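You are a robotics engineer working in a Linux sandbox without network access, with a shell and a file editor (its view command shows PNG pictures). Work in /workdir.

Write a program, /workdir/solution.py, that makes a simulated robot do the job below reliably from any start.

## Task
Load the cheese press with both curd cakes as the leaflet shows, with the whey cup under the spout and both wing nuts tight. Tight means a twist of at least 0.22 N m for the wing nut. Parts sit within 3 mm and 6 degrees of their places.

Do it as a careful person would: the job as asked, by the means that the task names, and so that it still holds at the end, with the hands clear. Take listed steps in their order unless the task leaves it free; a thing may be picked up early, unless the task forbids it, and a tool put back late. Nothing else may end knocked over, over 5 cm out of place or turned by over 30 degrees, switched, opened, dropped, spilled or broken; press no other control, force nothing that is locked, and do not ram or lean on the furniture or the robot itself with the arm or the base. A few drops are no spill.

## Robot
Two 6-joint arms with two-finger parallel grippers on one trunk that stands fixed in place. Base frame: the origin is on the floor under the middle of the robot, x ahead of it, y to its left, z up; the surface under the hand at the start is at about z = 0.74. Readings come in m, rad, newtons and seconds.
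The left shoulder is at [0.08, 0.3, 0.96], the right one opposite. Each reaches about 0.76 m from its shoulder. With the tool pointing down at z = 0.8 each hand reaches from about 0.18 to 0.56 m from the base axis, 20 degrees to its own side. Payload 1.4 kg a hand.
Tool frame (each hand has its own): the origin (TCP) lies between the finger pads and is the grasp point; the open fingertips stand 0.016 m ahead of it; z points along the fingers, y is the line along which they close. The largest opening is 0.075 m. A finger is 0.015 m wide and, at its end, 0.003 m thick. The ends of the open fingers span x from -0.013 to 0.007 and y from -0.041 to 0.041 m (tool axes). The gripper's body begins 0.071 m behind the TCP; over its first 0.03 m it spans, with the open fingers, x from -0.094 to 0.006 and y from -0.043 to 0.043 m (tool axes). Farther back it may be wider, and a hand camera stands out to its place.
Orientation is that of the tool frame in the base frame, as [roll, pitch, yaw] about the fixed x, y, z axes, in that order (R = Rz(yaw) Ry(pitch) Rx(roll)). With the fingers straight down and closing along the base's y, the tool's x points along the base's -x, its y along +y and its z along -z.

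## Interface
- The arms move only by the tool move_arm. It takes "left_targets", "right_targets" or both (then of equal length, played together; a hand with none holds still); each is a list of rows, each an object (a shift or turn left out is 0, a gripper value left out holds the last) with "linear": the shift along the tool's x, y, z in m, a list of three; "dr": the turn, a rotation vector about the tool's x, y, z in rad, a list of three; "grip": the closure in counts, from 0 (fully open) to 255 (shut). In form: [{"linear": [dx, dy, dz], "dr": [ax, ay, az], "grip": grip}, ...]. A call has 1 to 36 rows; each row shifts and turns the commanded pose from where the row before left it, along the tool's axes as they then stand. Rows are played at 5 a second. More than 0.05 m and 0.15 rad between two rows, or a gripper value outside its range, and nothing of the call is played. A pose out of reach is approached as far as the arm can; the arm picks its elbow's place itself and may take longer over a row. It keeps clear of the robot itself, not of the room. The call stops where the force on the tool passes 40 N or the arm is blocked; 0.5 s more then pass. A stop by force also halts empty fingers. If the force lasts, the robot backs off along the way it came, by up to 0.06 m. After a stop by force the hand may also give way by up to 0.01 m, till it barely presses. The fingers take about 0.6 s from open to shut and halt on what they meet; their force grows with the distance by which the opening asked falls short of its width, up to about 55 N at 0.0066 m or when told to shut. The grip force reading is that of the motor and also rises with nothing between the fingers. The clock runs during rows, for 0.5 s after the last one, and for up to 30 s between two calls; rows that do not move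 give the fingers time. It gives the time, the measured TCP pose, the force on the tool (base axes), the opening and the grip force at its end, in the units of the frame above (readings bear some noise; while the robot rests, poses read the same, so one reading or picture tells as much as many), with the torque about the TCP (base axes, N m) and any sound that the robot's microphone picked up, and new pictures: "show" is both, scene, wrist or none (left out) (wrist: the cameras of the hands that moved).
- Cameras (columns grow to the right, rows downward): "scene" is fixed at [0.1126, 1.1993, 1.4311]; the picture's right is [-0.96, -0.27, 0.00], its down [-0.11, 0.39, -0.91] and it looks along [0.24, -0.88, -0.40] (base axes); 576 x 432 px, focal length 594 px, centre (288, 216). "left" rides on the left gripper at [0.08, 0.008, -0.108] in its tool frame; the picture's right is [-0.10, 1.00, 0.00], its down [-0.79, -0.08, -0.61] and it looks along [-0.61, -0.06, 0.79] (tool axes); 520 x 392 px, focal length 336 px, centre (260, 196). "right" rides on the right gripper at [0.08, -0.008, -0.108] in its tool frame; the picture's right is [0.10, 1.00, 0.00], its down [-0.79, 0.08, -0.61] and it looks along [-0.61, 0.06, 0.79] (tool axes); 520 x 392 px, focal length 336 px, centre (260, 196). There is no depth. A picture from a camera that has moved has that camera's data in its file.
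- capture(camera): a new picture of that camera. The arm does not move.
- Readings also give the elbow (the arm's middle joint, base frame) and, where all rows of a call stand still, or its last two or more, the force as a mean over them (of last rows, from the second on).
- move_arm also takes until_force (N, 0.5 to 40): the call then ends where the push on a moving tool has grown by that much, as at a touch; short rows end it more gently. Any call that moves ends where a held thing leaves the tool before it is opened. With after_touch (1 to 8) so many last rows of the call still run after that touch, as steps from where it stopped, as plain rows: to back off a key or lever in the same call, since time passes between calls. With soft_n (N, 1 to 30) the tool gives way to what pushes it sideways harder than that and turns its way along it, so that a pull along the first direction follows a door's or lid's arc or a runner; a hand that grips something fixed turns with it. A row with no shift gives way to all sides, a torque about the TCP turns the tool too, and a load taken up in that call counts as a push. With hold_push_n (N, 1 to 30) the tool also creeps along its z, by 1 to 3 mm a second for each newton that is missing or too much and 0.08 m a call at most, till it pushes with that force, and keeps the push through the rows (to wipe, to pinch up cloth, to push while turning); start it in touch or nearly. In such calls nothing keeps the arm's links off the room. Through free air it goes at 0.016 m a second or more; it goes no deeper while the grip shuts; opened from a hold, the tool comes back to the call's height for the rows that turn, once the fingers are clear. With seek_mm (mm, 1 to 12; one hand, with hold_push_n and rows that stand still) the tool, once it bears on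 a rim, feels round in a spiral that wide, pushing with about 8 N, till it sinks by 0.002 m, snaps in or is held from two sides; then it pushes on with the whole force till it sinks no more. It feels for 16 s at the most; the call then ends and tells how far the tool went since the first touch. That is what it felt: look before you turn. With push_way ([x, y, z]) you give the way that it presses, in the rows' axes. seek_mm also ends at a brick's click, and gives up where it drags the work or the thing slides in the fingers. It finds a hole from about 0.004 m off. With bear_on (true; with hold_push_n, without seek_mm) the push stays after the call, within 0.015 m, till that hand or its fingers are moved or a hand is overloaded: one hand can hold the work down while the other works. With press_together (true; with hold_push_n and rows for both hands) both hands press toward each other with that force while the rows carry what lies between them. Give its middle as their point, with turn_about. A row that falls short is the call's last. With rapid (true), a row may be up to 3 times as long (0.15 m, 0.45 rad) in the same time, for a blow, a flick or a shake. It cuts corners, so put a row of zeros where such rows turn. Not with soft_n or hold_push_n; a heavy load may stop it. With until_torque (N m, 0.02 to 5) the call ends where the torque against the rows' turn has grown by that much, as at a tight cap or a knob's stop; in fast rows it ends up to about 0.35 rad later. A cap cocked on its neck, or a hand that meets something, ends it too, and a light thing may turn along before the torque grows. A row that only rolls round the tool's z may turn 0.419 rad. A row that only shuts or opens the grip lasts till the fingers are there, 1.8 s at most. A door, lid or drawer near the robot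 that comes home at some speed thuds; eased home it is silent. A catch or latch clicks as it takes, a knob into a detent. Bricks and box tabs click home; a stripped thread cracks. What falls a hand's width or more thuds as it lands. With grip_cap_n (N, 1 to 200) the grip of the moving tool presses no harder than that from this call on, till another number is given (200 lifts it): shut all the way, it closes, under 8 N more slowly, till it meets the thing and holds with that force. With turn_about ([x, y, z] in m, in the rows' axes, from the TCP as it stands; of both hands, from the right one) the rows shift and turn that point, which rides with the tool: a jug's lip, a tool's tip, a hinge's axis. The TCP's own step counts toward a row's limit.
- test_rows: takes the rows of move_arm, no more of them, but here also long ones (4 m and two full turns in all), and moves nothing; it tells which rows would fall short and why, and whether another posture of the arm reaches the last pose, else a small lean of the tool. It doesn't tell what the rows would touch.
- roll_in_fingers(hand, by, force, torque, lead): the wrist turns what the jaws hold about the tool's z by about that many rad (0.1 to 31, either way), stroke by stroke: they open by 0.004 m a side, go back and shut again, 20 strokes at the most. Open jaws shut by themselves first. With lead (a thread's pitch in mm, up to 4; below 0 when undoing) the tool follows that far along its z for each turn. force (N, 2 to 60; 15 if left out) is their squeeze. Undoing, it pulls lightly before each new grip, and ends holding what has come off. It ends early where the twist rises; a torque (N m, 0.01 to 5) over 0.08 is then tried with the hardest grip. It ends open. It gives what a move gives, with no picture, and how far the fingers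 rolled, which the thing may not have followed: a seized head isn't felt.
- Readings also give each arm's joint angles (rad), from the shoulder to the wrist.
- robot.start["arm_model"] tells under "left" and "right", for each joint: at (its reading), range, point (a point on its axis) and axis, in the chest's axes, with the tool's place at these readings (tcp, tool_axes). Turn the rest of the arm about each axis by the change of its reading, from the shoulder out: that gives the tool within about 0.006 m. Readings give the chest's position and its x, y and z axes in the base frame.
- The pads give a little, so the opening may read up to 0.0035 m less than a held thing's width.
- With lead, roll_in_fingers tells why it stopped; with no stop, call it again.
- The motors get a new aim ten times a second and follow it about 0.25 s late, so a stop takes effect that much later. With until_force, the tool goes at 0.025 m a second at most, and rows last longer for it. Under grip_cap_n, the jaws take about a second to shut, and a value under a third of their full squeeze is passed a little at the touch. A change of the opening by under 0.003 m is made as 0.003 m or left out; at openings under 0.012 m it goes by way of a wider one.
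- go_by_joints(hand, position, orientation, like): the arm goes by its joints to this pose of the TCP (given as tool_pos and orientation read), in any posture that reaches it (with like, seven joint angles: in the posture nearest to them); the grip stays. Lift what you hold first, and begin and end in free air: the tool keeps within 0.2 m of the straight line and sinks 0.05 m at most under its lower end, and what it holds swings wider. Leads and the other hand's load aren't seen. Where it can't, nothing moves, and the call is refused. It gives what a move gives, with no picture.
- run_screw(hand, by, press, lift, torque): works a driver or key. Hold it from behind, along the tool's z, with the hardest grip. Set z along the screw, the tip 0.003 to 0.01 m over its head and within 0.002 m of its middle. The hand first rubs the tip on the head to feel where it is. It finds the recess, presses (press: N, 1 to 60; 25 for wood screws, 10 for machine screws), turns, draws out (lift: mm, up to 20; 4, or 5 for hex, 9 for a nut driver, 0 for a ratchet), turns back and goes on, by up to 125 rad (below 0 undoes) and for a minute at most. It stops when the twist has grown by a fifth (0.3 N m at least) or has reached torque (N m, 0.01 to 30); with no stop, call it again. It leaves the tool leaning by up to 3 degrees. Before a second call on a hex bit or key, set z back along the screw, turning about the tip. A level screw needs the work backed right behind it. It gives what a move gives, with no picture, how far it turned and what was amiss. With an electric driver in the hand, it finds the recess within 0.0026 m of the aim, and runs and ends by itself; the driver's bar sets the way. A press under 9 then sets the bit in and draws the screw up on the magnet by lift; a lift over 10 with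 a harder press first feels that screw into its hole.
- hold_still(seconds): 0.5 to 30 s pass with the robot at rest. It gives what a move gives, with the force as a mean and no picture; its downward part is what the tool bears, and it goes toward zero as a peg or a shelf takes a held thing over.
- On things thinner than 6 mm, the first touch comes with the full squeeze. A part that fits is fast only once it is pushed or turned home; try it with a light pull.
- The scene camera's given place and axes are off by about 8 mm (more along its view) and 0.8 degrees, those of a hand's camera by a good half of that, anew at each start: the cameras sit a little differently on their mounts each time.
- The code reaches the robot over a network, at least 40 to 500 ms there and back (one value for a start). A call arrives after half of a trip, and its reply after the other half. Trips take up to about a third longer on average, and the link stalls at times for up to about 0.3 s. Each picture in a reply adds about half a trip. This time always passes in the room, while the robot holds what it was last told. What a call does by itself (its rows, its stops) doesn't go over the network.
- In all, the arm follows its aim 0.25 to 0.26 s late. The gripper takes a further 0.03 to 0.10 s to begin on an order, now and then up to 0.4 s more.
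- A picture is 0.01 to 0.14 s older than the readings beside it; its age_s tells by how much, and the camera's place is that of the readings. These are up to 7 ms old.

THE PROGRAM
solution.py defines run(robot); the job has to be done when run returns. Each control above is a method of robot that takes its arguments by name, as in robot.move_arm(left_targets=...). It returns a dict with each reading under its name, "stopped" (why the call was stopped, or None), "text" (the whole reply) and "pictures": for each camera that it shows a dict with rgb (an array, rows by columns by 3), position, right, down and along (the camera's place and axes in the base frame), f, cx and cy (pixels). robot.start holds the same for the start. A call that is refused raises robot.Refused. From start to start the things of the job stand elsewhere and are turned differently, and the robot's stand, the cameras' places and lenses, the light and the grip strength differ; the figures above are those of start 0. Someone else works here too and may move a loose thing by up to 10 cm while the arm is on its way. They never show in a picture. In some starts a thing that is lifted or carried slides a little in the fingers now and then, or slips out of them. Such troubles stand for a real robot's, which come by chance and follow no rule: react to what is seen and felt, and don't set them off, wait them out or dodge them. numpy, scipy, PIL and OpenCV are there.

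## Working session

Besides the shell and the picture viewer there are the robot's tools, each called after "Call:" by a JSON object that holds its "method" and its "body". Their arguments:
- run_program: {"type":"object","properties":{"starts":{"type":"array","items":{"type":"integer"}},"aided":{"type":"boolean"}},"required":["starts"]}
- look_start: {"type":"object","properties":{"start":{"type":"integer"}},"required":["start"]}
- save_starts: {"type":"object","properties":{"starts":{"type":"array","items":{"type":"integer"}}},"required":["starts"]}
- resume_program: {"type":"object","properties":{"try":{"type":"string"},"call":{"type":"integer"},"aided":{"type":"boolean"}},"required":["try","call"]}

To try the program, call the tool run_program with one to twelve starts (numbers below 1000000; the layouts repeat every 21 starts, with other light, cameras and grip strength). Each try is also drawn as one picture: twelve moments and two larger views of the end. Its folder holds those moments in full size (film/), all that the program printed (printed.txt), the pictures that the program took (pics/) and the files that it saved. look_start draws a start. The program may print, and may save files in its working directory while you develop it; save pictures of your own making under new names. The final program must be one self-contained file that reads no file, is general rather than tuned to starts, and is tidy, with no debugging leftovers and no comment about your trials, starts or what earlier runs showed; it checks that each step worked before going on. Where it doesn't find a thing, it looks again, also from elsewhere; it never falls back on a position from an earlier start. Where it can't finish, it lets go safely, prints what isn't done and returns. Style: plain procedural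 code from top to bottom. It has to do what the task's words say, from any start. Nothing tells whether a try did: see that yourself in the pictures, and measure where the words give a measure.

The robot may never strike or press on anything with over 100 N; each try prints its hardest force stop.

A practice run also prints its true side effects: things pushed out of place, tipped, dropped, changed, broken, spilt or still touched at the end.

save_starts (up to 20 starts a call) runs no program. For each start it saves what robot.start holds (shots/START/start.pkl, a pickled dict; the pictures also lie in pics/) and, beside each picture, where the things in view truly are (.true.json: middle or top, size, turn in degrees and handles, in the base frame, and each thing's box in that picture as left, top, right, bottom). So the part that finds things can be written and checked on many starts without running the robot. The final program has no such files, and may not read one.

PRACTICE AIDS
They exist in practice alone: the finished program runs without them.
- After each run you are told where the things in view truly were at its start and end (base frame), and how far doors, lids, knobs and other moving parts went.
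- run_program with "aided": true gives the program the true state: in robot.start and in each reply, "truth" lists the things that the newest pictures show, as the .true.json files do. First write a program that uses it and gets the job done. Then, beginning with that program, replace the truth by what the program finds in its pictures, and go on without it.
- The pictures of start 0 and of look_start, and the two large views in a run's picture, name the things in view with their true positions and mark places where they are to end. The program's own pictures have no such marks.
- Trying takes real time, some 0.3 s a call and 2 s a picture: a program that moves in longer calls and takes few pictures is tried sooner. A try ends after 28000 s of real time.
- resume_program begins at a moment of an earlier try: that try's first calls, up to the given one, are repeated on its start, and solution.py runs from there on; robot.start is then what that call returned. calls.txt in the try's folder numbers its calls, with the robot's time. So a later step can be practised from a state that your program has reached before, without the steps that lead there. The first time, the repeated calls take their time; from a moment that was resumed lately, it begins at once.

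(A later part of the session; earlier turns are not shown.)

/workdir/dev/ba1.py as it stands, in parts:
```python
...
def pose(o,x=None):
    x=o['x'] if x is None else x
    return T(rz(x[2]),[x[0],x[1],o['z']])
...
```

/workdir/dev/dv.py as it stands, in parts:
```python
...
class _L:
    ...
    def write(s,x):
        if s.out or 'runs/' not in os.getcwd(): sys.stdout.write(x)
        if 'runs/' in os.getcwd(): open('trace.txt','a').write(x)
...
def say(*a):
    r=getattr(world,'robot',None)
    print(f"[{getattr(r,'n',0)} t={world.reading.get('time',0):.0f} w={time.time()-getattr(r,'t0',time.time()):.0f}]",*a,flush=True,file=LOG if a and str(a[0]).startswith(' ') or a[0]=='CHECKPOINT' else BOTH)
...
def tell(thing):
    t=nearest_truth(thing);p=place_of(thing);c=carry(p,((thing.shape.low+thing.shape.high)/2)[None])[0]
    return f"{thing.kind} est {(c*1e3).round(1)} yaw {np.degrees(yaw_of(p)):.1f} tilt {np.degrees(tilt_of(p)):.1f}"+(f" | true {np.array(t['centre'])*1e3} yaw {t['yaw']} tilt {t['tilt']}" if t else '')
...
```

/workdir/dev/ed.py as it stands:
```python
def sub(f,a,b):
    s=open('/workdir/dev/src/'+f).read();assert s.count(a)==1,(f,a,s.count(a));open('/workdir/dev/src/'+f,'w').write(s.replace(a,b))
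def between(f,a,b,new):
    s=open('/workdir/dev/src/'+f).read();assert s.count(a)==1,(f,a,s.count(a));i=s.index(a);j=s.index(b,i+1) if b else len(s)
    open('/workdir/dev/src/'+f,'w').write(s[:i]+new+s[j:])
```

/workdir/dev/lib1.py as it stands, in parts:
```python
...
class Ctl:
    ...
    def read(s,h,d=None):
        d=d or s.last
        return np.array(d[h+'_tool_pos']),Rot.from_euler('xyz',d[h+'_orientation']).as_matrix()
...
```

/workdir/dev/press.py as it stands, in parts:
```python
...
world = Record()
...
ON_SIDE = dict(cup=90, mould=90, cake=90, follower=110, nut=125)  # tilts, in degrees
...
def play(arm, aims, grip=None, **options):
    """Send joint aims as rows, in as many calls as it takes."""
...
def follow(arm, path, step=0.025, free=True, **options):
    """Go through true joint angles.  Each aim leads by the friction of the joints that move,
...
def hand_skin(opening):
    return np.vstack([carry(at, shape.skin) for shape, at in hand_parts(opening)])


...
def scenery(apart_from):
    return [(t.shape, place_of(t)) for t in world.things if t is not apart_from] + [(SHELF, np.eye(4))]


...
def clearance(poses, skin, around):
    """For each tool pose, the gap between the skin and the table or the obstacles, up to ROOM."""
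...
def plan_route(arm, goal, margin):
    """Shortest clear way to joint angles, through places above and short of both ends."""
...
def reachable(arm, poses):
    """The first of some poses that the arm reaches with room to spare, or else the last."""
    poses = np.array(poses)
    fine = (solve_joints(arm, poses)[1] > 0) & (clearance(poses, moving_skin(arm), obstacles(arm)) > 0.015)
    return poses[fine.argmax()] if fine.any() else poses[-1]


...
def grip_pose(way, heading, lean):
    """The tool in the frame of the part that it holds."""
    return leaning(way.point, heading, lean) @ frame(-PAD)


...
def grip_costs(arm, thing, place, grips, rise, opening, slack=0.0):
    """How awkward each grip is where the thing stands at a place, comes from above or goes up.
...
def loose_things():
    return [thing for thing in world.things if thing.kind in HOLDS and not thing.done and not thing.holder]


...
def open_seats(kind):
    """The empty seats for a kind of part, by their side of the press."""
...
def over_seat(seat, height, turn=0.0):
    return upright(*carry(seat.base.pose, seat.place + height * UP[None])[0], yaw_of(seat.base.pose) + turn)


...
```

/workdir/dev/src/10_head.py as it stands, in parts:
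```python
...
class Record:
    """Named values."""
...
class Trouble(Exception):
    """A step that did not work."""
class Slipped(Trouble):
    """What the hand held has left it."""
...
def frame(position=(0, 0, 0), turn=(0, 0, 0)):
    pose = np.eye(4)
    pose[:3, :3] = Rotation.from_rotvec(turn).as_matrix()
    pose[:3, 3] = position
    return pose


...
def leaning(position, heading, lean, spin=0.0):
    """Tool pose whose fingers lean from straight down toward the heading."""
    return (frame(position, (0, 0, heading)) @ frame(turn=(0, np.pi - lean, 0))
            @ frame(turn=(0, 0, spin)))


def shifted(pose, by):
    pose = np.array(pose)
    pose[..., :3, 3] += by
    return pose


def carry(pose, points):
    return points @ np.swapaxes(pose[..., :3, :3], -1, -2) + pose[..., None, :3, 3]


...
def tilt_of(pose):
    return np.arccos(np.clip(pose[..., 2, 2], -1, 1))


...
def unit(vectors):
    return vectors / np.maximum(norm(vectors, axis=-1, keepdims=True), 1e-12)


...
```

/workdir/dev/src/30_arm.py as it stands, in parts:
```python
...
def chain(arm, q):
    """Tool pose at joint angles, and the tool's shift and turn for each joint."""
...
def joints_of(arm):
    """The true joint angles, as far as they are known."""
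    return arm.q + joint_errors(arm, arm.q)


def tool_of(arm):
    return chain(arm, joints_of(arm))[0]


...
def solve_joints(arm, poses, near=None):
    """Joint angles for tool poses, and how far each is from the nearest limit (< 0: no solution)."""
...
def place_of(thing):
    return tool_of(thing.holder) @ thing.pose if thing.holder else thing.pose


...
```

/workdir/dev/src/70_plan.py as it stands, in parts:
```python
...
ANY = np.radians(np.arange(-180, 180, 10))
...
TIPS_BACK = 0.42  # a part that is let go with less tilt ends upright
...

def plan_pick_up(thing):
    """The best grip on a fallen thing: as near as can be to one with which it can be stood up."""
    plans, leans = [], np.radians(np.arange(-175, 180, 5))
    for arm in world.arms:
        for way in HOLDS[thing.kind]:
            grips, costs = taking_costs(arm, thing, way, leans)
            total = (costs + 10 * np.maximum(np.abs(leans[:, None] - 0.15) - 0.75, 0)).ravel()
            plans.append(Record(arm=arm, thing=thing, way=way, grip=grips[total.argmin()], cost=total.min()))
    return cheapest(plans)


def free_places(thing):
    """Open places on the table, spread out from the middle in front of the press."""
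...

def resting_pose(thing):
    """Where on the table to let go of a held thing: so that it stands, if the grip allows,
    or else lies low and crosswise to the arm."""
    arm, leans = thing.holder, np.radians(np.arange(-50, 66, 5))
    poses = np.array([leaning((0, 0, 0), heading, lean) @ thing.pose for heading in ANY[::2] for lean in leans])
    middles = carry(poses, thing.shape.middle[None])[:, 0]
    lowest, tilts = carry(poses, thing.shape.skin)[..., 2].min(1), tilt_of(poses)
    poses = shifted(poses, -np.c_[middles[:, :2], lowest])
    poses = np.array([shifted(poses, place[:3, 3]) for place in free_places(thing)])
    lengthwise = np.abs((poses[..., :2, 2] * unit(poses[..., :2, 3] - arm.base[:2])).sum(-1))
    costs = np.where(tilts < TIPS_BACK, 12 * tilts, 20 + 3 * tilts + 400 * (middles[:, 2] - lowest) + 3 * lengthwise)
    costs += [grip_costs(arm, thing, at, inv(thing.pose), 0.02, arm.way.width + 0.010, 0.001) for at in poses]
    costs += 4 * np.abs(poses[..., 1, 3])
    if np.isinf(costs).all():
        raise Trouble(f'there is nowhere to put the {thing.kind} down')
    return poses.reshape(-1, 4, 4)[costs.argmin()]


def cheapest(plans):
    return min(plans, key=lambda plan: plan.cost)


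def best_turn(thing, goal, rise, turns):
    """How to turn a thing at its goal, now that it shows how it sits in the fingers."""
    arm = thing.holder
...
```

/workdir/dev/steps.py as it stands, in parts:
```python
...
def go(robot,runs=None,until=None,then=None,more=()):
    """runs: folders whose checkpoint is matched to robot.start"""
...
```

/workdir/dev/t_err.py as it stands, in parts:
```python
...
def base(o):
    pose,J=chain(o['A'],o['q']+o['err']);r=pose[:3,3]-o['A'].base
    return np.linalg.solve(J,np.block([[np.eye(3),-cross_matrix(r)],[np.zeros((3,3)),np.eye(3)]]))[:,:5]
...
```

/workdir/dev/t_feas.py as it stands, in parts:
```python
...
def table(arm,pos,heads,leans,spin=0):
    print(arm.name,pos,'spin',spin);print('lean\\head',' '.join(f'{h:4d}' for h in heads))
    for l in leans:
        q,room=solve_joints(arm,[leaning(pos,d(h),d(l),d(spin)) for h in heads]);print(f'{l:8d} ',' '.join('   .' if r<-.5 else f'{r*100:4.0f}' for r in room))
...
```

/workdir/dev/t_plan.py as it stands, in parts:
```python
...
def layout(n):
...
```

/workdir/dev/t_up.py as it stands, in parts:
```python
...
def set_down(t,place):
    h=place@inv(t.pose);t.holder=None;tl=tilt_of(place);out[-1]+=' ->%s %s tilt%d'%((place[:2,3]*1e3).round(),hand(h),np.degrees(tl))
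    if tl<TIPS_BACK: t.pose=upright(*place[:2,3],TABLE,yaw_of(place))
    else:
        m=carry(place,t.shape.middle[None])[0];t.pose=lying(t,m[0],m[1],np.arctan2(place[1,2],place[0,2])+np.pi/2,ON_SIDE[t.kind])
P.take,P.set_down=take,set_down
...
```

```bash
cd /workdir/dev; cat > /tmp/t1.py <<'EOF'
import sys; sys.path.insert(0,'/workdir/dev')
from t_up import *
layout(0)
for name,f,*a in STEPS[1:-1]:
    if a==['nut',-1]: break
    f(*a)
t=[t for t in loose_things() if t.kind=='nut'][0];arm=world.arms[1];seat=open_seats('nut')[-1];way=HOLDS['nut'][2]
print(arm.limits)
H=np.radians(np.arange(-90,181,15));print(np.degrees(H))
for lam in list(range(60,111,10))+[-60,-70,-80,-90]:
    grips=np.array([grip_pose(way,h,np.radians(lam)) for h in H]);goal=over_seat(seat,0)
    room=solve_joints(arm,goal@grips)[1];cl=clearance(goal@grips,hand_skin(.053),scenery(t))
    print(lam,'room',room,'\n   clr',(cl*1e3).round(),'\n   cost',grip_costs(arm,t,goal,grips,seat.rise,.053))
EOF
python3 /tmp/t1.py
```

```text
[[-2.58 -1.54  0.03 -1.54  0.03 -2.06]
 [ 3.02  2.06  3.05  1.54  3.11  2.06]]
[-90. -75. -60. -45. -30. -15.   0.  15.  30.  45.  60.  75.  90. 105. 120. 135. 150. 165. 180.]
60 room [-1.   -1.   -1.    0.33  0.57  0.77  1.03  1.05  1.05  1.03  0.77  0.56  0.35 -1.   -1.   -1.   -1.   -1.   -1.  ] 
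   clr [-7. -2. 17. 17. 17. 17. 17. 17. 17. 17. 17. 17. 17. 17. 17. 17. 17. 17. 17.] 
   cost [ inf  inf  inf 1.23 0.47 0.41 0.36 0.37 0.37 0.36 0.41 0.47 1.11  inf  inf  inf  inf  inf  inf]
70 room [-1.   -1.   -1.    0.27  0.42  0.66  0.94  0.86  0.86  0.93  0.66  0.41  0.27 -1.   -1.   -1.   -1.   -1.   -1.  ] 
   clr [-6. -5. 17. 17. 17. 17. 17. 17. 17. 17. 17. 17. 17. 17. 17. 17. 17. 17. 17.] 
   cost [ inf  inf  inf 1.04 0.57 0.46 0.4  0.42 0.42 0.4  0.46 0.57 0.94  inf  inf  inf  inf  inf  inf]
80 room [-1.   -1.   -1.    0.1   0.29  0.58  0.71  0.65  0.64  0.7   0.58  0.29  0.09 -1.   -1.   -1.   -1.   -1.   -1.  ] 
   clr [-7. -4. 17. 18. 18. 18. 18. 18. 18. 18. 18. 18. 18. 18. 18. 18. 18. 18. 18.] 
   cost [ inf  inf  inf  inf 0.76 0.52 0.47 0.5  0.5  0.47 0.52 0.76 1.76  inf  inf  inf  inf  inf  inf]
90 room [-1.   -1.   -1.   -0.06  0.22  0.38  0.3   0.26  0.26  0.29  0.36  0.23 -0.05 -1.   -1.   -1.   -1.   -1.   -1.  ] 
   clr [-13. -10.  16.  18.  18.  18.  18.  18.  18.  18.  18.  18.  18.  18.  18.  18.  18.  18.  18.] 
   cost [ inf  inf  inf  inf 1.01 0.67 0.77 0.85 0.86 0.79 0.69 0.99  inf  inf  inf  inf  inf  inf  inf]
100 room [-1. -1. -1. -1. -1. -1. -1. -1. -1. -1. -1. -1. -1. -1. -1. -1. -1. -1. -1.] 
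   clr [-18. -13.  -1.   3.   9.  11.  13.  13.  15.  15.  15.  13.  13.  13.  15.  15.  15.  13.  13.] 
   cost [inf inf inf inf inf inf inf inf inf inf inf inf inf inf inf inf inf inf inf]
110 room [-1. -1. -1. -1. -1. -1. -1. -1. -1. -1. -1. -1. -1. -1. -1. -1. -1. -1. -1.] 
   clr [-8. -8. -8. -5.  1.  7.  9.  7.  9.  8. 12.  9. 10.  9. 12.  8.  7.  7.  9.] 
   cost [inf inf inf inf inf inf inf inf inf inf inf inf inf inf inf inf inf inf inf]
-60 room [ 0.34 -1.   -1.   -1.   -1.   -1.   -1.   -1.   -1.   -1.   -1.   -1.   -1.   -1.   -1.    0.36 -1.   -1.   -1.  ] 
   clr [11. 11. 11. 11. 11. 11. 10.  8.  7.  3. -5. -8. -8. -8. -5.  3.  7.  8. 10.] 
   cost [0.99  inf  inf  inf  inf  inf  inf  inf  inf  inf  inf  inf  inf  inf  inf  inf  inf  inf  inf]
-70 room [ 0.26 -1.   -1.   -1.   -1.   -1.   -1.   -1.   -1.   -1.   -1.   -1.   -1.   -1.   -1.    0.27 -1.   -1.   -1.  ] 
   clr [10.  8.  8.  9. 10.  8.  7.  4.  3. -4. -7. -7. -7. -7. -7. -4.  3.  4.  7.] 
   cost [1.05  inf  inf  inf  inf  inf  inf  inf  inf  inf  inf  inf  inf  inf  inf  inf  inf  inf  inf]
-80 room [ 0.08 -1.   -1.   -1.   -1.   -1.   -1.   -1.   -1.   -1.   -1.   -1.   -1.   -1.   -1.    0.09 -1.   -1.   -1.  ] 
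   clr [10.  6.  6.  8.  8.  6.  4.  1. -2. -8. -8. -8. -4. -8. -8. -8. -2.  1.  4.] 
   cost [1.55  inf  inf  inf  inf  inf  inf  inf  inf  inf  inf  inf  inf  inf  inf  inf  inf  inf  inf]
-90 room [-1. -1. -1. -1. -1. -1. -1. -1. -1. -1. -1. -1. -1. -1. -1. -1. -1. -1. -1.] 
   clr [ 10.   7.   4.   5.   5.   4.   1.  -3.  -6.  -8. -10. -10. -13. -11. -10.  -8.  -6.  -3.   0.] 
   cost [inf inf inf inf inf inf inf inf inf inf inf inf inf inf inf inf inf inf inf]
```

```bash
cd /workdir/dev; python3 - <<'EOF'
from ed import *
f='70_plan.py'
sub(f,"""    lengthwise = np.abs((poses[..., :2, 2] * unit(poses[..., :2, 3] - arm.base[:2])).sum(-1))
    costs = np.where(tilts < TIPS_BACK, 12 * tilts, 20 + 3 * tilts + 400 * (middles[:, 2] - lowest) + 3 * lengthwise)
""","""    toward = (unit(poses[..., :2, 2]) * unit(arm.base[:2] - poses[..., :2, 3])).sum(-1)
    lying = 20 + 3 * tilts + 400 * (middles[:, 2] - lowest) + 6 * np.abs(toward - 0.6)
    costs = np.where(tilts < TIPS_BACK, 12 * tilts, lying)
""")
sub(f,"or else lies low and crosswise to the arm.","or else lies low, with its top toward the arm.")
s=open('t_up.py').read().replace("+np.pi/2,ON_SIDE[t.kind])","+np.pi/2,90 if t.kind=='nut' and tl<1.85 else ON_SIDE[t.kind])").replace("if tl<TIPS_BACK","if tl<0.62")
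open('t_up.py','w').write(s)
EOF
sh build.sh 2>/dev/null || (cd ..; sh dev/build.sh); export OMP_NUM_THREADS=1 OPENBLAS_NUM_THREADS=1; (timeout 500 python3 t_up.py nut 125 -1 8 > /tmp/u1.txt 2>&1 & timeout 500 python3 t_up.py nut 125 1 8 > /tmp/u2.txt 2>&1 ; wait;  timeout 200 python3 t_up.py follower 110 -1 5 > /tmp/u3.txt 2>&1 & timeout 200 python3 t_up.py cup 180 0 3 > /tmp/u4.txt 2>&1; wait); cat /tmp/u[1-4].txt
```

```text
nut 125.0 0.44 -0.38 top141: r 9.8 (40,-38) lam-85 ->[328.  11.] (4,100) tilt90 | r 2.5 (30,99) lam59>10 6s
nut 125.0 0.36 -0.03 top0: r 13.9 (0,100) lam125 ->[339.  -3.] (5,159) tilt120 | r 14.0 (0,-86) lam125 ->[339.  -3.] (5,159) tilt120 | r 14.0 (0,-86) lam125 ->[339.  -3.] (5,159) tilt120 | FAIL no way 26s
nut 125.0 0.57 -0.26 top-75: r 14.0 (0,36) lam125 ->[339.  -3.] (5,159) tilt120 | r 14.0 (0,-86) lam125 ->[339.  -3.] (5,159) tilt120 | r 14.0 (0,-86) lam125 ->[339.  -3.] (5,159) tilt120 | FAIL no way 25s
nut 125.0 0.52 -0.21 top60: r 17.5 (20,60) lam145 ->[325.   8.] (20,-59) tilt124 | r 4.6 (29,119) lam95>-9 5s
nut 125.0 0.35 0.06 top37: l 11.8 (15,-142) lam110 ->[340.   4.] (5,-159) tilt105 | l 7.9 (0,-133) lam90 ->[340.   4.] (0,-159) tilt90 | l 7.9 (0,-133) lam90 ->[340.   4.] (0,-159) tilt90 | FAIL no way 28s
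nut 125.0 0.54 -0.34 top-100: r 4.5 (29,79) lam95>-9 1s
nut 125.0 0.38 0.10 top-37: l 14.1 (0,67) lam125 ->[339.   3.] (5,-160) tilt120 | l 14.0 (0,-35) lam125 ->[339.   3.] (5,-160) tilt120 | l 14.0 (0,-35) lam125 ->[339.   3.] (5,-160) tilt120 | FAIL no way 27s
nut 125.0 0.50 -0.32 top-168: r 9.4 (45,11) lam-80 ->[328.  11.] (9,100) tilt90 | r 2.5 (30,99) lam59>10 5s
nut 125.0 0.44 -0.38 top141: r 9.8 (40,-38) lam-85 ->[328.  11.] (4,100) tilt90 | l 1.7 (4,99) lam85>10 6s
nut 125.0 0.36 -0.03 top0: r 13.9 (0,100) lam125 ->[339.  -3.] (5,159) tilt120 | r 14.0 (0,-86) lam125 ->[339.  -3.] (5,159) tilt120 | r 14.0 (0,-86) lam125 ->[339.  -3.] (5,159) tilt120 | FAIL no way 18s
nut 125.0 0.57 -0.26 top-75: r 14.0 (0,36) lam125 ->[339.  -3.] (5,159) tilt120 | r 14.0 (0,-86) lam125 ->[339.  -3.] (5,159) tilt120 | r 14.0 (0,-86) lam125 ->[339.  -3.] (5,159) tilt120 | FAIL no way 17s
nut 125.0 0.52 -0.21 top60: r 18.0 (25,60) lam150 ->[326.   7.] (20,-59) tilt130 | r 8.6 (34,119) lam90 ->[340.  -4.] (0,160) tilt90 | r 7.9 (0,-173) lam90 ->[340.  -4.] (0,160) tilt90 | FAIL no way 19s
nut 125.0 0.35 0.06 top37: l 11.8 (15,-142) lam110 ->[340.   4.] (5,-159) tilt105 | l 2.3 (0,-133) lam90>10 8s
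nut 125.0 0.54 -0.34 top-100: r 8.1 (34,79) lam90 ->[340.  -4.] (0,160) tilt90 | r 7.9 (0,-173) lam90 ->[340.  -4.] (0,160) tilt90 | r 7.9 (0,-173) lam90 ->[340.  -4.] (0,160) tilt90 | FAIL no way 19s
nut 125.0 0.38 0.10 top-37: l 14.1 (0,67) lam125 ->[339.   3.] (5,-160) tilt120 | l 14.0 (0,-35) lam125 ->[339.   3.] (5,-160) tilt120 | l 14.0 (0,-35) lam125 ->[339.   3.] (5,-160) tilt120 | FAIL no way 21s
nut 125.0 0.50 -0.32 top-168: r 9.1 (45,11) lam-80 ->[328.  11.] (9,100) tilt90 | l 1.7 (4,99) lam85>10 5s
follower 110.0 0.36 -0.03 top0: r 10.4 (29,95) lam105 ->[354.  -9.] (5,-20) tilt110 | r 10.3 (4,-20) lam105 ->[354.  -9.] (5,-20) tilt110 | r 10.3 (4,-20) lam105 ->[354.  -9.] (5,-20) tilt110 | FAIL no way 51s
follower 110.0 0.57 -0.26 top-75: r 6.9 (26,82) lam85 ->[326.  25.] (24,100) tilt110 | r 5.6 (34,99) lam75 ->[328. 111.] (54,80) tilt20 | l 0.8 (45,-90) lam45>-29 12s
follower 110.0 0.52 -0.21 top60: r 13.1 (13,100) lam120 ->[354.  -9.] (9,160) tilt110 | r 10.3 (4,-20) lam105 ->[354.  -9.] (5,-20) tilt110 | r 10.3 (4,-20) lam105 ->[354.  -9.] (5,-20) tilt110 | FAIL no way 50s
follower 110.0 0.35 0.06 top37: l 7.1 (38,-89) lam85 ->[326. -25.] (24,-100) tilt110 | l 5.4 (44,-100) lam65>-19 7s
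follower 110.0 0.50 -0.32 top-168: r 5.7 (50,11) lam-59 ->[333.  -6.] (45,120) tilt14 | r 0.8 (40,100) lam40>0 6s
cup 180.0 0.44 0.38 top141: l 16.0 (40,-68) lam140 ->[330.  -2.] (34,-100) tilt175 | l 2.0 (39,-100) lam50>-9 9s
cup 180.0 0.36 0.03 top0: r 17.4 (35,110) lam145 ->[330.   2.] (30,100) tilt175 | r 2.2 (36,113) lam54>9 10s
cup 180.0 0.31 0.16 top-104: l 16.3 (40,85) lam140 ->[330.  -2.] (34,-100) tilt175 | l 2.0 (39,-100) lam50>-9 9s
```

```bash
cd /workdir/dev; python3 - <<'EOF'
from ed import *
f='70_plan.py'
between(f,'def resting_pose(','def cheapest(','''def resting_pose(thing):
    """Where on the table to let go of a held thing: so that it stands, if the grip allows,
    or else lies low, and so that it is easy to take again."""
    arm, way, leans = thing.holder, thing.holder.way, np.radians(np.arange(-50, 66, 5))
    poses = np.array([leaning((0, 0, 0), heading, lean) @ thing.pose for heading in ANY[::2] for lean in leans])
    middles = carry(poses, thing.shape.middle[None])[:, 0]
    lowest, tilts = carry(poses, thing.shape.skin)[..., 2].min(1), tilt_of(poses)
    unsteady = np.where(tilts < TIPS_BACK, 12 * tilts, 20 + 3 * np.abs(tilts - np.pi / 2) + 400 * (middles[:, 2] - lowest))
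    heading = np.arctan2(-thing.pose[1, 0], thing.pose[1, 1])
    options = []
    for place in free_places(thing)[:6]:
        at = shifted(poses, place[:3, 3] - np.c_[middles[:, :2], lowest])
        costs = unsteady + grip_costs(arm, thing, at, inv(thing.pose), 0.02, way.width + 0.010, 0.001)
        best = costs.reshape(-1, len(leans)).argmin(1) + np.arange(0, len(at), len(leans))
        again = [unhandy(lean) + grip_costs(hand, thing, at[best], grip_pose(way, heading + turn, lean), 0.025, way.opening)
                 for hand in world.arms for turn in (0, np.pi) for lean in (-1.4, -1.05, -0.75, 0.6, 1.05, 1.35, 1.65)]
        costs = costs[best] + np.minimum(np.min(again, axis=0), 18) + 4 * abs(place[1, 3])
        options.append(Record(cost=costs.min(), pose=at[best[costs.argmin()]]))
    if not options or np.isinf(cheapest(options).cost):
        raise Trouble(f'there is nowhere to put the {thing.kind} down')
    return cheapest(options).pose


''')
sub(f,"""def plan_pick_up(thing):
    \"\"\"The best grip on a fallen thing: as near as can be to one with which it can be stood up.\"\"\"
""","""def unhandy(lean):
    \"\"\"The cost of a grip that leans too far for standing a part on the table.\"\"\"
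    return 10 * np.maximum(np.abs(lean - 0.15) - 0.75, 0)


def plan_pick_up(thing):
    \"\"\"The best grip on a fallen thing.\"\"\"
""")
sub(f,"(costs + 10 * np.maximum(np.abs(leans[:, None] - 0.15) - 0.75, 0)).ravel()","(costs + unhandy(leans[:, None])).ravel()")
EOF
cd ..; sh dev/build.sh; cd dev; export OMP_NUM_THREADS=1 OPENBLAS_NUM_THREADS=1; (timeout 300 python3 t_up.py nut 125 -1 8 > /tmp/u1.txt 2>&1 & timeout 300 python3 t_up.py nut 125 1 8 > /tmp/u2.txt 2>&1 ; wait;  timeout 200 python3 t_up.py follower 110 -1 5 > /tmp/u3.txt 2>&1 & timeout 200 python3 t_up.py cup 180 0 3 > /tmp/u4.txt 2>&1; wait); cat /tmp/u[1-4].txt
```

```text
nut 125.0 0.44 -0.38 top141: r 9.8 (40,-38) lam-85 ->[324.  10.] (4,119) tilt90 | r 1.6 (19,119) lam70>50 6s
nut 125.0 0.36 -0.03 top0: r 13.9 (0,100) lam125 ->[324. -10.] (35,59) tilt89 | r 1.7 (5,-120) lam85>-9 6s
nut 125.0 0.57 -0.26 top-75: r 14.0 (0,36) lam125 ->[324. -10.] (35,59) tilt89 | r 1.7 (5,-120) lam85>-9 5s
nut 125.0 0.52 -0.21 top60: r 17.5 (20,60) lam145 ->[328. 109.] (45,80) tilt100 | r 4.0 (4,80) lam95>-9 5s
nut 125.0 0.35 0.06 top37: l 11.8 (15,-142) lam110 ->[324.  10.] (20,-59) tilt90 | r 1.6 (19,119) lam70>50 7s
nut 125.0 0.54 -0.34 top-100: r 4.5 (29,79) lam95>-9 1s
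nut 125.0 0.38 0.10 top-37: l 14.1 (0,67) lam125 ->[324.  10.] (35,-59) tilt89 | r 1.6 (19,119) lam70>50 7s
nut 125.0 0.50 -0.32 top-168: r 9.4 (45,11) lam-80 ->[324.  10.] (9,119) tilt90 | r 1.6 (19,119) lam70>50 6s
nut 125.0 0.44 -0.38 top141: r 9.8 (40,-38) lam-85 ->[324.  10.] (4,119) tilt90 | l 1.7 (4,119) lam85>10 6s
nut 125.0 0.36 -0.03 top0: r 13.9 (0,100) lam125 ->[324. -10.] (35,59) tilt89 | l 1.6 (19,-120) lam70>-49 6s
nut 125.0 0.57 -0.26 top-75: r 14.0 (0,36) lam125 ->[324. -10.] (35,59) tilt89 | l 1.6 (19,-120) lam70>-49 6s
nut 125.0 0.52 -0.21 top60: r 18.0 (25,60) lam150 ->[325.  -9.] (45,59) tilt105 | l 1.6 (19,-120) lam70>-49 6s
nut 125.0 0.35 0.06 top37: l 11.8 (15,-142) lam110 ->[324.  10.] (20,-59) tilt90 | l 1.7 (4,119) lam85>10 8s
nut 125.0 0.54 -0.34 top-100: r 8.1 (34,79) lam90 ->[324. -10.] (0,59) tilt90 | l 1.6 (19,-120) lam70>-49 6s
nut 125.0 0.38 0.10 top-37: l 14.1 (0,67) lam125 ->[324.  10.] (35,-59) tilt89 | l 1.7 (4,119) lam85>10 7s
nut 125.0 0.50 -0.32 top-168: r 9.1 (45,11) lam-80 ->[324.  10.] (9,119) tilt90 | l 1.7 (4,119) lam85>10 6s
follower 110.0 0.36 -0.03 top0: r 10.4 (29,95) lam105 ->[317.  97.] (9,59) tilt95 | l 4.8 (45,-120) lam65>-19 7s
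follower 110.0 0.57 -0.26 top-75: r 6.9 (26,82) lam85 ->[316. -23.] (4,-120) tilt90 | l 4.8 (35,-120) lam75 ->[332.   9.] (54,-100) tilt19 | r 0.8 (40,99) lam40>0 15s
follower 110.0 0.52 -0.21 top60: r 13.1 (13,100) lam120 ->[317. -22.] (9,59) tilt110 | l 4.8 (35,-120) lam75 ->[332.   9.] (54,-100) tilt19 | r 0.8 (40,99) lam40>0 15s
follower 110.0 0.35 0.06 top37: l 7.1 (38,-89) lam85 ->[316.  23.] (4,120) tilt90 | r 4.9 (34,119) lam75 ->[328. 111.] (54,80) tilt20 | l 0.8 (45,-90) lam45>-29 17s
follower 110.0 0.50 -0.32 top-168: r 5.7 (50,11) lam-59 ->[333.  -6.] (45,120) tilt14 | r 0.8 (40,100) lam40>0 8s
cup 180.0 0.44 0.38 top141: l 16.0 (40,-68) lam140 ->[319.  19.] (50,-59) tilt89 | r 2.0 (34,120) lam54>10 8s
cup 180.0 0.36 0.03 top0: r 17.4 (35,110) lam145 ->[319. -19.] (50,59) tilt95 | l 1.5 (36,-133) lam54>-10 11s
cup 180.0 0.31 0.16 top-104: l 16.3 (40,85) lam140 ->[319.  19.] (50,-59) tilt90 | r 2.0 (34,119) lam54>10 9s
```

```bash
cd /workdir; cat > dev/drops.py <<'EOF'
# development only: lets parts fall on purpose, to practise the recovery
from steps import *
def inject(plan,seed):
    """plan: {kind: tumble angle}"""
    rnd=np.random.default_rng(seed);t0=P.travel
    def travel(arm,pose):
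        t=arm.held
        if t and t.kind in plan and plan[t.kind] and tilt_of(place_of(t))<0.2:
            frac,tumble=plan[t.kind].pop(0)
            route=plan_route(arm,solve_joints(arm,pose)[0][0],0.022)
            if route is not None:
                pts=np.vstack([joints_of(arm),route]);L=np.r_[0,np.cumsum(norm(np.diff(chain(arm,pts)[0][:,:3,3],axis=0),axis=1))]
                k=min(np.searchsorted(L,frac*L[-1]),len(L)-1);q=pts[k-1]+(pts[k]-pts[k-1])*(frac*L[-1]-L[k-1])/(L[k]-L[k-1])
                follow(arm,list(pts[1:k])+[q])
                if tumble:
                    now=tool_of(arm);c=[shifted(now,up*UP)@frame(turn=(0,s*tumble,0)) for up in (0,0.02,0.04,0.07) for s in (rnd.choice([1,-1])*np.array([1,-1]))]
                    try: t0(arm,reachable(arm,c))
                    except Trouble: pass
                say('DROP',tell(t));play(arm,[arm.aim]*4,0)
                raise Slipped('test drop')
        return t0(arm,pose)
    P.travel=travel
def start_number(): return int(os.getcwd().split('start')[-1].split('_')[0].split('/')[0])
EOF
cat > solution.py <<'EOF'
import sys; sys.path.insert(0,'/workdir/dev')
from drops import *
PLANS={42:dict(mould=[(0.3,0.9)],nut=[(0.3,0.8)]),43:dict(cup=[(0.4,0.9)],cake=[(0.97,0)],nut=[(0.5,0)]),44:dict(follower=[(0.3,0.9)],cake=[(0.3,0.9)],pan=[(0.5,0)])}
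def run(robot):
    n=start_number()
    if n in PLANS: inject(PLANS[n],n)
    go(robot,[])
EOF
ls runs | head -50 | tr '\n' ' '; du -sh runs; head -3 runs/033_start36/trace.txt
```

```text
002_start8 003_start8 004_start0 005_start0 006_start0 007_start0 009_start1 009_start2 009_start3 010_start1 010_start14 010_start2 011_start0 011_start1 012_start0 012_start1 012_start3 013_start0 013_start1 014_start1 015_start1 016_start1 017_start0 017_start14 017_start2 017_start3 018_start3 019_start3 020_start3 021_start3 022_start3 023_start3 024_start3 025_start3 026_start3 027_start3 028_start3 029_start3 030_start3 031_start3 032_start21 032_start22 032_start23 032_start25 032_start26 032_start27 032_start35 033_start28 033_start29 033_start30 3.2G	runs
[6 t=11 w=12]  search press [(0.91, 0.43, [543, 0]), (0.91, 0.42, [543, 0]), (0.91, 0.38, [543, 0]), (0.91, 0.35, [543, 0])]
[46 t=90 w=97]  search board [(0.86, 0.6, [350, -188]), (0.87, 0.31, [350, -188]), (0.84, 0.29, [350, -188]), (0.75, 0.25, [350, -188])]
[46 t=90 w=109]  search cake [(0.89, 0.67, [353, -147]), (0.85, 0.63, [346, -230]), (0.88, 0.28, [353, -146]), (0.88, 0.27, [352, -146])]
```

Call:
{"method": "run_program", "body": {"starts": [38,39,40,42,43,44], "aided": true}}

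```text
start 38: the program ran to its end; ended at 2301 s after 1044 calls; force stops 0; side effects: none; picture: runs/034_start38/film.png
truly, at the start (base frame, m): whey pan middle [0.563, 0.232, 0.749], turned -103.0 degrees; cheese mould middle [0.325, 0.234, 0.775], turned -106.0 degrees; curd cake middle [0.352, -0.133, 0.774], turned -60.0 degrees; wooden follower middle [0.605, -0.237, 0.767], turned -89.0 degrees; cheese mould middle [0.425, 0.226, 0.775], turned -119.0 degrees; curd cake middle [0.394, -0.206, 0.774], turned -60.0 degrees; wooden follower middle [0.517, -0.222, 0.767], turned -88.0 degrees; pressure bar middle [0.591, -0.39, 0.748], turned -3.0 degrees; whey cup middle [0.357, 0.328, 0.762], turned -70.0 degrees; wing nut middle [0.405, -0.449, 0.751], turned -62.0 degrees; wing nut middle [0.491, -0.469, 0.751], turned -119.0 degrees; curd board middle [0.373, -0.169, 0.746], turned -60.0 degrees
truly, at the end (base frame, m): whey pan middle [0.523, 0.001, 0.811], turned -90.0 degrees; cheese mould middle [0.537, -0.039, 0.841], turned -75.0 degrees; wooden follower middle [0.538, 0.04, 0.882], turned -69.0 degrees; cheese mould middle [0.539, 0.04, 0.841], turned -56.0 degrees; wooden follower middle [0.537, -0.04, 0.882], turned -57.0 degrees; pressure bar middle [0.537, -0.001, 0.917], turned 90.0 degrees; whey cup middle [0.449, -0.001, 0.772], turned -10.0 degrees; wing nut middle [0.538, 0.1, 0.936], turned 149.0 degrees; wing nut middle [0.538, -0.1, 0.936], turned -63.0 degrees; curd board middle [0.373, -0.169, 0.746], turned -60.0 degrees
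Mishap: the mould does not sit in its place.
Mishap: the mould does not sit in its place.
Mishap: the mould does not sit in its place.
[1043 t=2297 w=2659] ALL DONE

start 39: the program ran to its end; ended at 1847 s after 862 calls; force stops 0; side effects: none; picture: runs/034_start39/film.png
truly, at the start (base frame, m): whey pan middle [0.562, 0.335, 0.749], turned -96.0 degrees; cheese mould middle [0.419, 0.346, 0.775], turned -83.0 degrees; curd cake middle [0.365, -0.124, 0.774], turned -92.0 degrees; wooden follower middle [0.597, -0.17, 0.767], turned -107.0 degrees; cheese mould middle [0.358, 0.24, 0.775], turned -70.0 degrees; curd cake middle [0.362, -0.208, 0.774], turned -92.0 degrees; wooden follower middle [0.502, -0.185, 0.767], turned -83.0 degrees; pressure bar middle [0.544, -0.33, 0.748], turned -4.0 degrees; whey cup middle [0.485, 0.521, 0.762], turned -92.0 degrees; wing nut middle [0.37, -0.314, 0.751], turned -78.0 degrees; wing nut middle [0.525, -0.424, 0.751], turned -117.0 degrees; curd board middle [0.363, -0.166, 0.746], turned -92.0 degrees; press leaflet middle [0.798, 0.176, 0.873], turned -76.0 degrees
truly, at the end (base frame, m): whey pan middle [0.524, 0.049, 0.811], turned -90.0 degrees; cheese mould middle [0.54, 0.009, 0.841], turned -82.0 degrees; wooden follower middle [0.539, 0.087, 0.882], turned -97.0 degrees; cheese mould middle [0.538, 0.088, 0.841], turned 171.0 degrees; wooden follower middle [0.54, 0.008, 0.882], turned -53.0 degrees; pressure bar middle [0.538, 0.049, 0.917], turned 90.0 degrees; whey cup middle [0.448, 0.05, 0.773], turned -82.0 degrees; wing nut middle [0.538, 0.15, 0.936], turned -59.0 degrees; curd board middle [0.363, -0.166, 0.746], turned -92.0 degrees
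Mishap: the pan is not where it was.
[861 t=1843 w=2144] ALL DONE

start 40: the program ran to its end; ended at 2064 s after 984 calls; force stops 0; side effects: none; picture: runs/034_start40/film.png
truly, at the start (base frame, m): whey pan middle [0.623, 0.323, 0.749], turned -59.0 degrees; cheese mould middle [0.32, 0.269, 0.775], turned -53.0 degrees; curd cake middle [0.374, -0.204, 0.774], turned -104.0 degrees; wooden follower middle [0.654, -0.233, 0.767], turned -117.0 degrees; cheese mould middle [0.55, 0.171, 0.775], turned -80.0 degrees; curd cake middle [0.353, -0.286, 0.774], turned -104.0 degrees; wooden follower middle [0.513, -0.264, 0.767], turned -97.0 degrees; pressure bar middle [0.587, -0.384, 0.748], turned 6.0 degrees; whey cup middle [0.435, 0.435, 0.762], turned -91.0 degrees; wing nut middle [0.437, -0.487, 0.751], turned -127.0 degrees; wing nut middle [0.533, -0.502, 0.751], turned -60.0 degrees; curd board middle [0.364, -0.245, 0.746], turned -104.0 degrees
truly, at the end (base frame, m): whey pan middle [0.522, 0.0, 0.811], turned -89.0 degrees; cheese mould middle [0.536, 0.039, 0.841], turned -41.0 degrees; wooden follower middle [0.538, -0.04, 0.882], turned -123.0 degrees; cheese mould middle [0.539, -0.04, 0.841], turned -49.0 degrees; wooden follower middle [0.535, 0.039, 0.882], turned -96.0 degrees; pressure bar middle [0.537, 0.0, 0.917], turned 90.0 degrees; whey cup middle [0.449, 0.0, 0.772], turned -61.0 degrees; wing nut middle [0.538, 0.1, 0.935], turned 81.0 degrees; wing nut middle [0.538, -0.1, 0.936], turned -60.0 degrees; curd board middle [0.364, -0.245, 0.746], turned -104.0 degrees
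[983 t=2060 w=2419] ALL DONE

start 42: the program ran to its end; ended at 427 s after 185 calls; force stops 0; side effects: none; picture: runs/034_start42/film.png
truly, at the start (base frame, m): whey pan middle [0.579, 0.25, 0.749], turned -70.0 degrees; cheese mould middle [0.331, 0.287, 0.775], turned -122.0 degrees; curd cake middle [0.337, -0.179, 0.774], turned -101.0 degrees; wooden follower middle [0.45, -0.178, 0.767], turned -63.0 degrees; cheese mould middle [0.442, 0.234, 0.775], turned -88.0 degrees; curd cake middle [0.321, -0.262, 0.774], turned -101.0 degrees; wooden follower middle [0.504, -0.297, 0.767], turned -80.0 degrees; pressure bar middle [0.576, -0.388, 0.748], turned -9.0 degrees; whey cup middle [0.605, 0.403, 0.762], turned -64.0 degrees; wing nut middle [0.477, -0.482, 0.751], turned -127.0 degrees; wing nut middle [0.386, -0.352, 0.751], turned -98.0 degrees; curd board middle [0.329, -0.22, 0.746], turned -101.0 degrees
truly, at the end (base frame, m): whey pan middle [0.522, 0.0, 0.811], turned -90.0 degrees; cheese mould middle [0.331, 0.287, 0.775], turned -122.0 degrees; curd cake middle [0.337, -0.179, 0.774], turned -101.0 degrees; wooden follower middle [0.45, -0.178, 0.767], turned -63.0 degrees; cheese mould middle [0.198, 0.155, 0.77], turned -160.0 degrees; curd cake middle [0.321, -0.262, 0.774], turned -101.0 degrees; wooden follower middle [0.504, -0.297, 0.767], turned -80.0 degrees; pressure bar middle [0.576, -0.388, 0.748], turned -9.0 degrees; whey cup middle [0.449, -0.001, 0.772], turned -50.0 degrees; wing nut middle [0.477, -0.482, 0.751], turned -127.0 degrees; wing nut middle [0.386, -0.352, 0.751], turned -98.0 degrees; curd board middle [0.329, -0.22, 0.746], turned -101.0 degrees
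Mishap: the cup is not where it was.
Mishap: the left arm stopped in row 7 (left hand): the held thing left the tool; the commanded pose is now the measured one.
[150 t=276 w=356] DROP mould est [438.7 130.6 933.9] yaw -53.0 tilt 44.1 | true [437. 135. 934.] yaw -124.0 tilt 44
Mishap: test drop.
Mishap: there is no way to take the mould.
Mishap: there is no way to take the mould.
Mishap: there is no way to take the mould.
Mishap: there is no way to take the mould.
Mishap: there is no way to take the mould.
[184 t=414 w=591] NOT DONE the right mould

start 43: the program ran to its end; ended at 325 s after 124 calls; force stops 0; side effects: none; picture: runs/034_start43/film.png
truly, at the start (base frame, m): whey pan middle [0.627, 0.311, 0.749], turned -119.0 degrees; cheese mould middle [0.36, 0.304, 0.775], turned -90.0 degrees; curd cake middle [0.361, -0.185, 0.774], turned -66.0 degrees; wooden follower middle [0.617, -0.219, 0.767], turned -102.0 degrees; cheese mould middle [0.464, 0.199, 0.775], turned -83.0 degrees; curd cake middle [0.395, -0.262, 0.774], turned -66.0 degrees; wooden follower middle [0.529, -0.211, 0.767], turned -83.0 degrees; pressure bar middle [0.546, -0.385, 0.748], turned 10.0 degrees; whey cup middle [0.457, 0.439, 0.762], turned -113.0 degrees; wing nut middle [0.314, -0.457, 0.751], turned -97.0 degrees; wing nut middle [0.489, -0.465, 0.751], turned -101.0 degrees; curd board middle [0.378, -0.224, 0.746], turned -66.0 degrees
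truly, at the end (base frame, m): whey pan middle [0.627, 0.311, 0.749], turned -119.0 degrees; cheese mould middle [0.36, 0.304, 0.775], turned -90.0 degrees; curd cake middle [0.361, -0.185, 0.774], turned -66.0 degrees; wooden follower middle [0.617, -0.219, 0.767], turned -102.0 degrees; cheese mould middle [0.46, 0.188, 0.775], turned -86.0 degrees; curd cake middle [0.395, -0.262, 0.774], turned -66.0 degrees; wooden follower middle [0.529, -0.211, 0.767], turned -83.0 degrees; pressure bar middle [0.546, -0.385, 0.748], turned 10.0 degrees; whey cup middle [0.519, 0.201, 0.764], turned -147.0 degrees; wing nut middle [0.314, -0.457, 0.751], turned -97.0 degrees; wing nut middle [0.489, -0.465, 0.751], turned -101.0 degrees; curd board middle [0.378, -0.224, 0.746], turned -66.0 degrees
[63 t=131 w=171] DROP cup est [453.3 238.6 918.9] yaw 20.3 tilt 39.5 | true [460. 238. 915.] yaw -101.0 tilt 39
Mishap: test drop.
Mishap: the cup is not where it was.
Mishap: the cup is not where it was.
Mishap: the cup is not where it was.
Mishap: the cup is not where it was.
Mishap: the cup is not where it was.
[121 t=313 w=394] NOT DONE the cup

start 44: the program ran to its end; ended at 291 s after 152 calls; force stops 0; side effects: none; picture: runs/034_start44/film.png
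truly, at the start (base frame, m): whey pan middle [0.562, 0.332, 0.749], turned -86.0 degrees; cheese mould middle [0.407, 0.36, 0.775], turned -56.0 degrees; curd cake middle [0.443, -0.141, 0.774], turned -81.0 degrees; wooden follower middle [0.634, -0.088, 0.767], turned -75.0 degrees; cheese mould middle [0.38, 0.223, 0.775], turned -72.0 degrees; curd cake middle [0.457, -0.224, 0.774], turned -81.0 degrees; wooden follower middle [0.643, -0.194, 0.767], turned -95.0 degrees; pressure bar middle [0.498, -0.339, 0.748], turned 9.0 degrees; whey cup middle [0.413, 0.462, 0.762], turned -69.0 degrees; wing nut middle [0.397, -0.458, 0.751], turned -81.0 degrees; wing nut middle [0.568, -0.456, 0.751], turned -85.0 degrees; curd board middle [0.45, -0.182, 0.746], turned -81.0 degrees
truly, at the end (base frame, m): whey pan middle [0.424, 0.244, 0.755], turned -82.0 degrees; cheese mould middle [0.407, 0.36, 0.775], turned -56.0 degrees; curd cake middle [0.443, -0.141, 0.774], turned -81.0 degrees; wooden follower middle [0.634, -0.088, 0.767], turned -75.0 degrees; cheese mould middle [0.246, 0.22, 0.775], turned -85.0 degrees; curd cake middle [0.457, -0.224, 0.774], turned -81.0 degrees; wooden follower middle [0.643, -0.194, 0.767], turned -95.0 degrees; pressure bar middle [0.498, -0.339, 0.748], turned 9.0 degrees; whey cup middle [0.448, 0.049, 0.772], turned -39.0 degrees; wing nut middle [0.397, -0.458, 0.751], turned -81.0 degrees; wing nut middle [0.568, -0.456, 0.751], turned -85.0 degrees; curd board middle [0.45, -0.182, 0.746], turned -81.0 degrees
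[85 t=171 w=222] DROP pan est [381.2 233.6 894.9] yaw 2.2 tilt 0.4 | true [386. 231. 893.] yaw -88.0 tilt 0
Mishap: test drop.
Mishap: the mould is not where it was.
Mishap: the fingers missed the pan.
Mishap: the pan is not where it was.
Mishap: the pan is not where it was.
Mishap: the pan is not where it was.
[151 t=287 w=354] NOT DONE the pan
```

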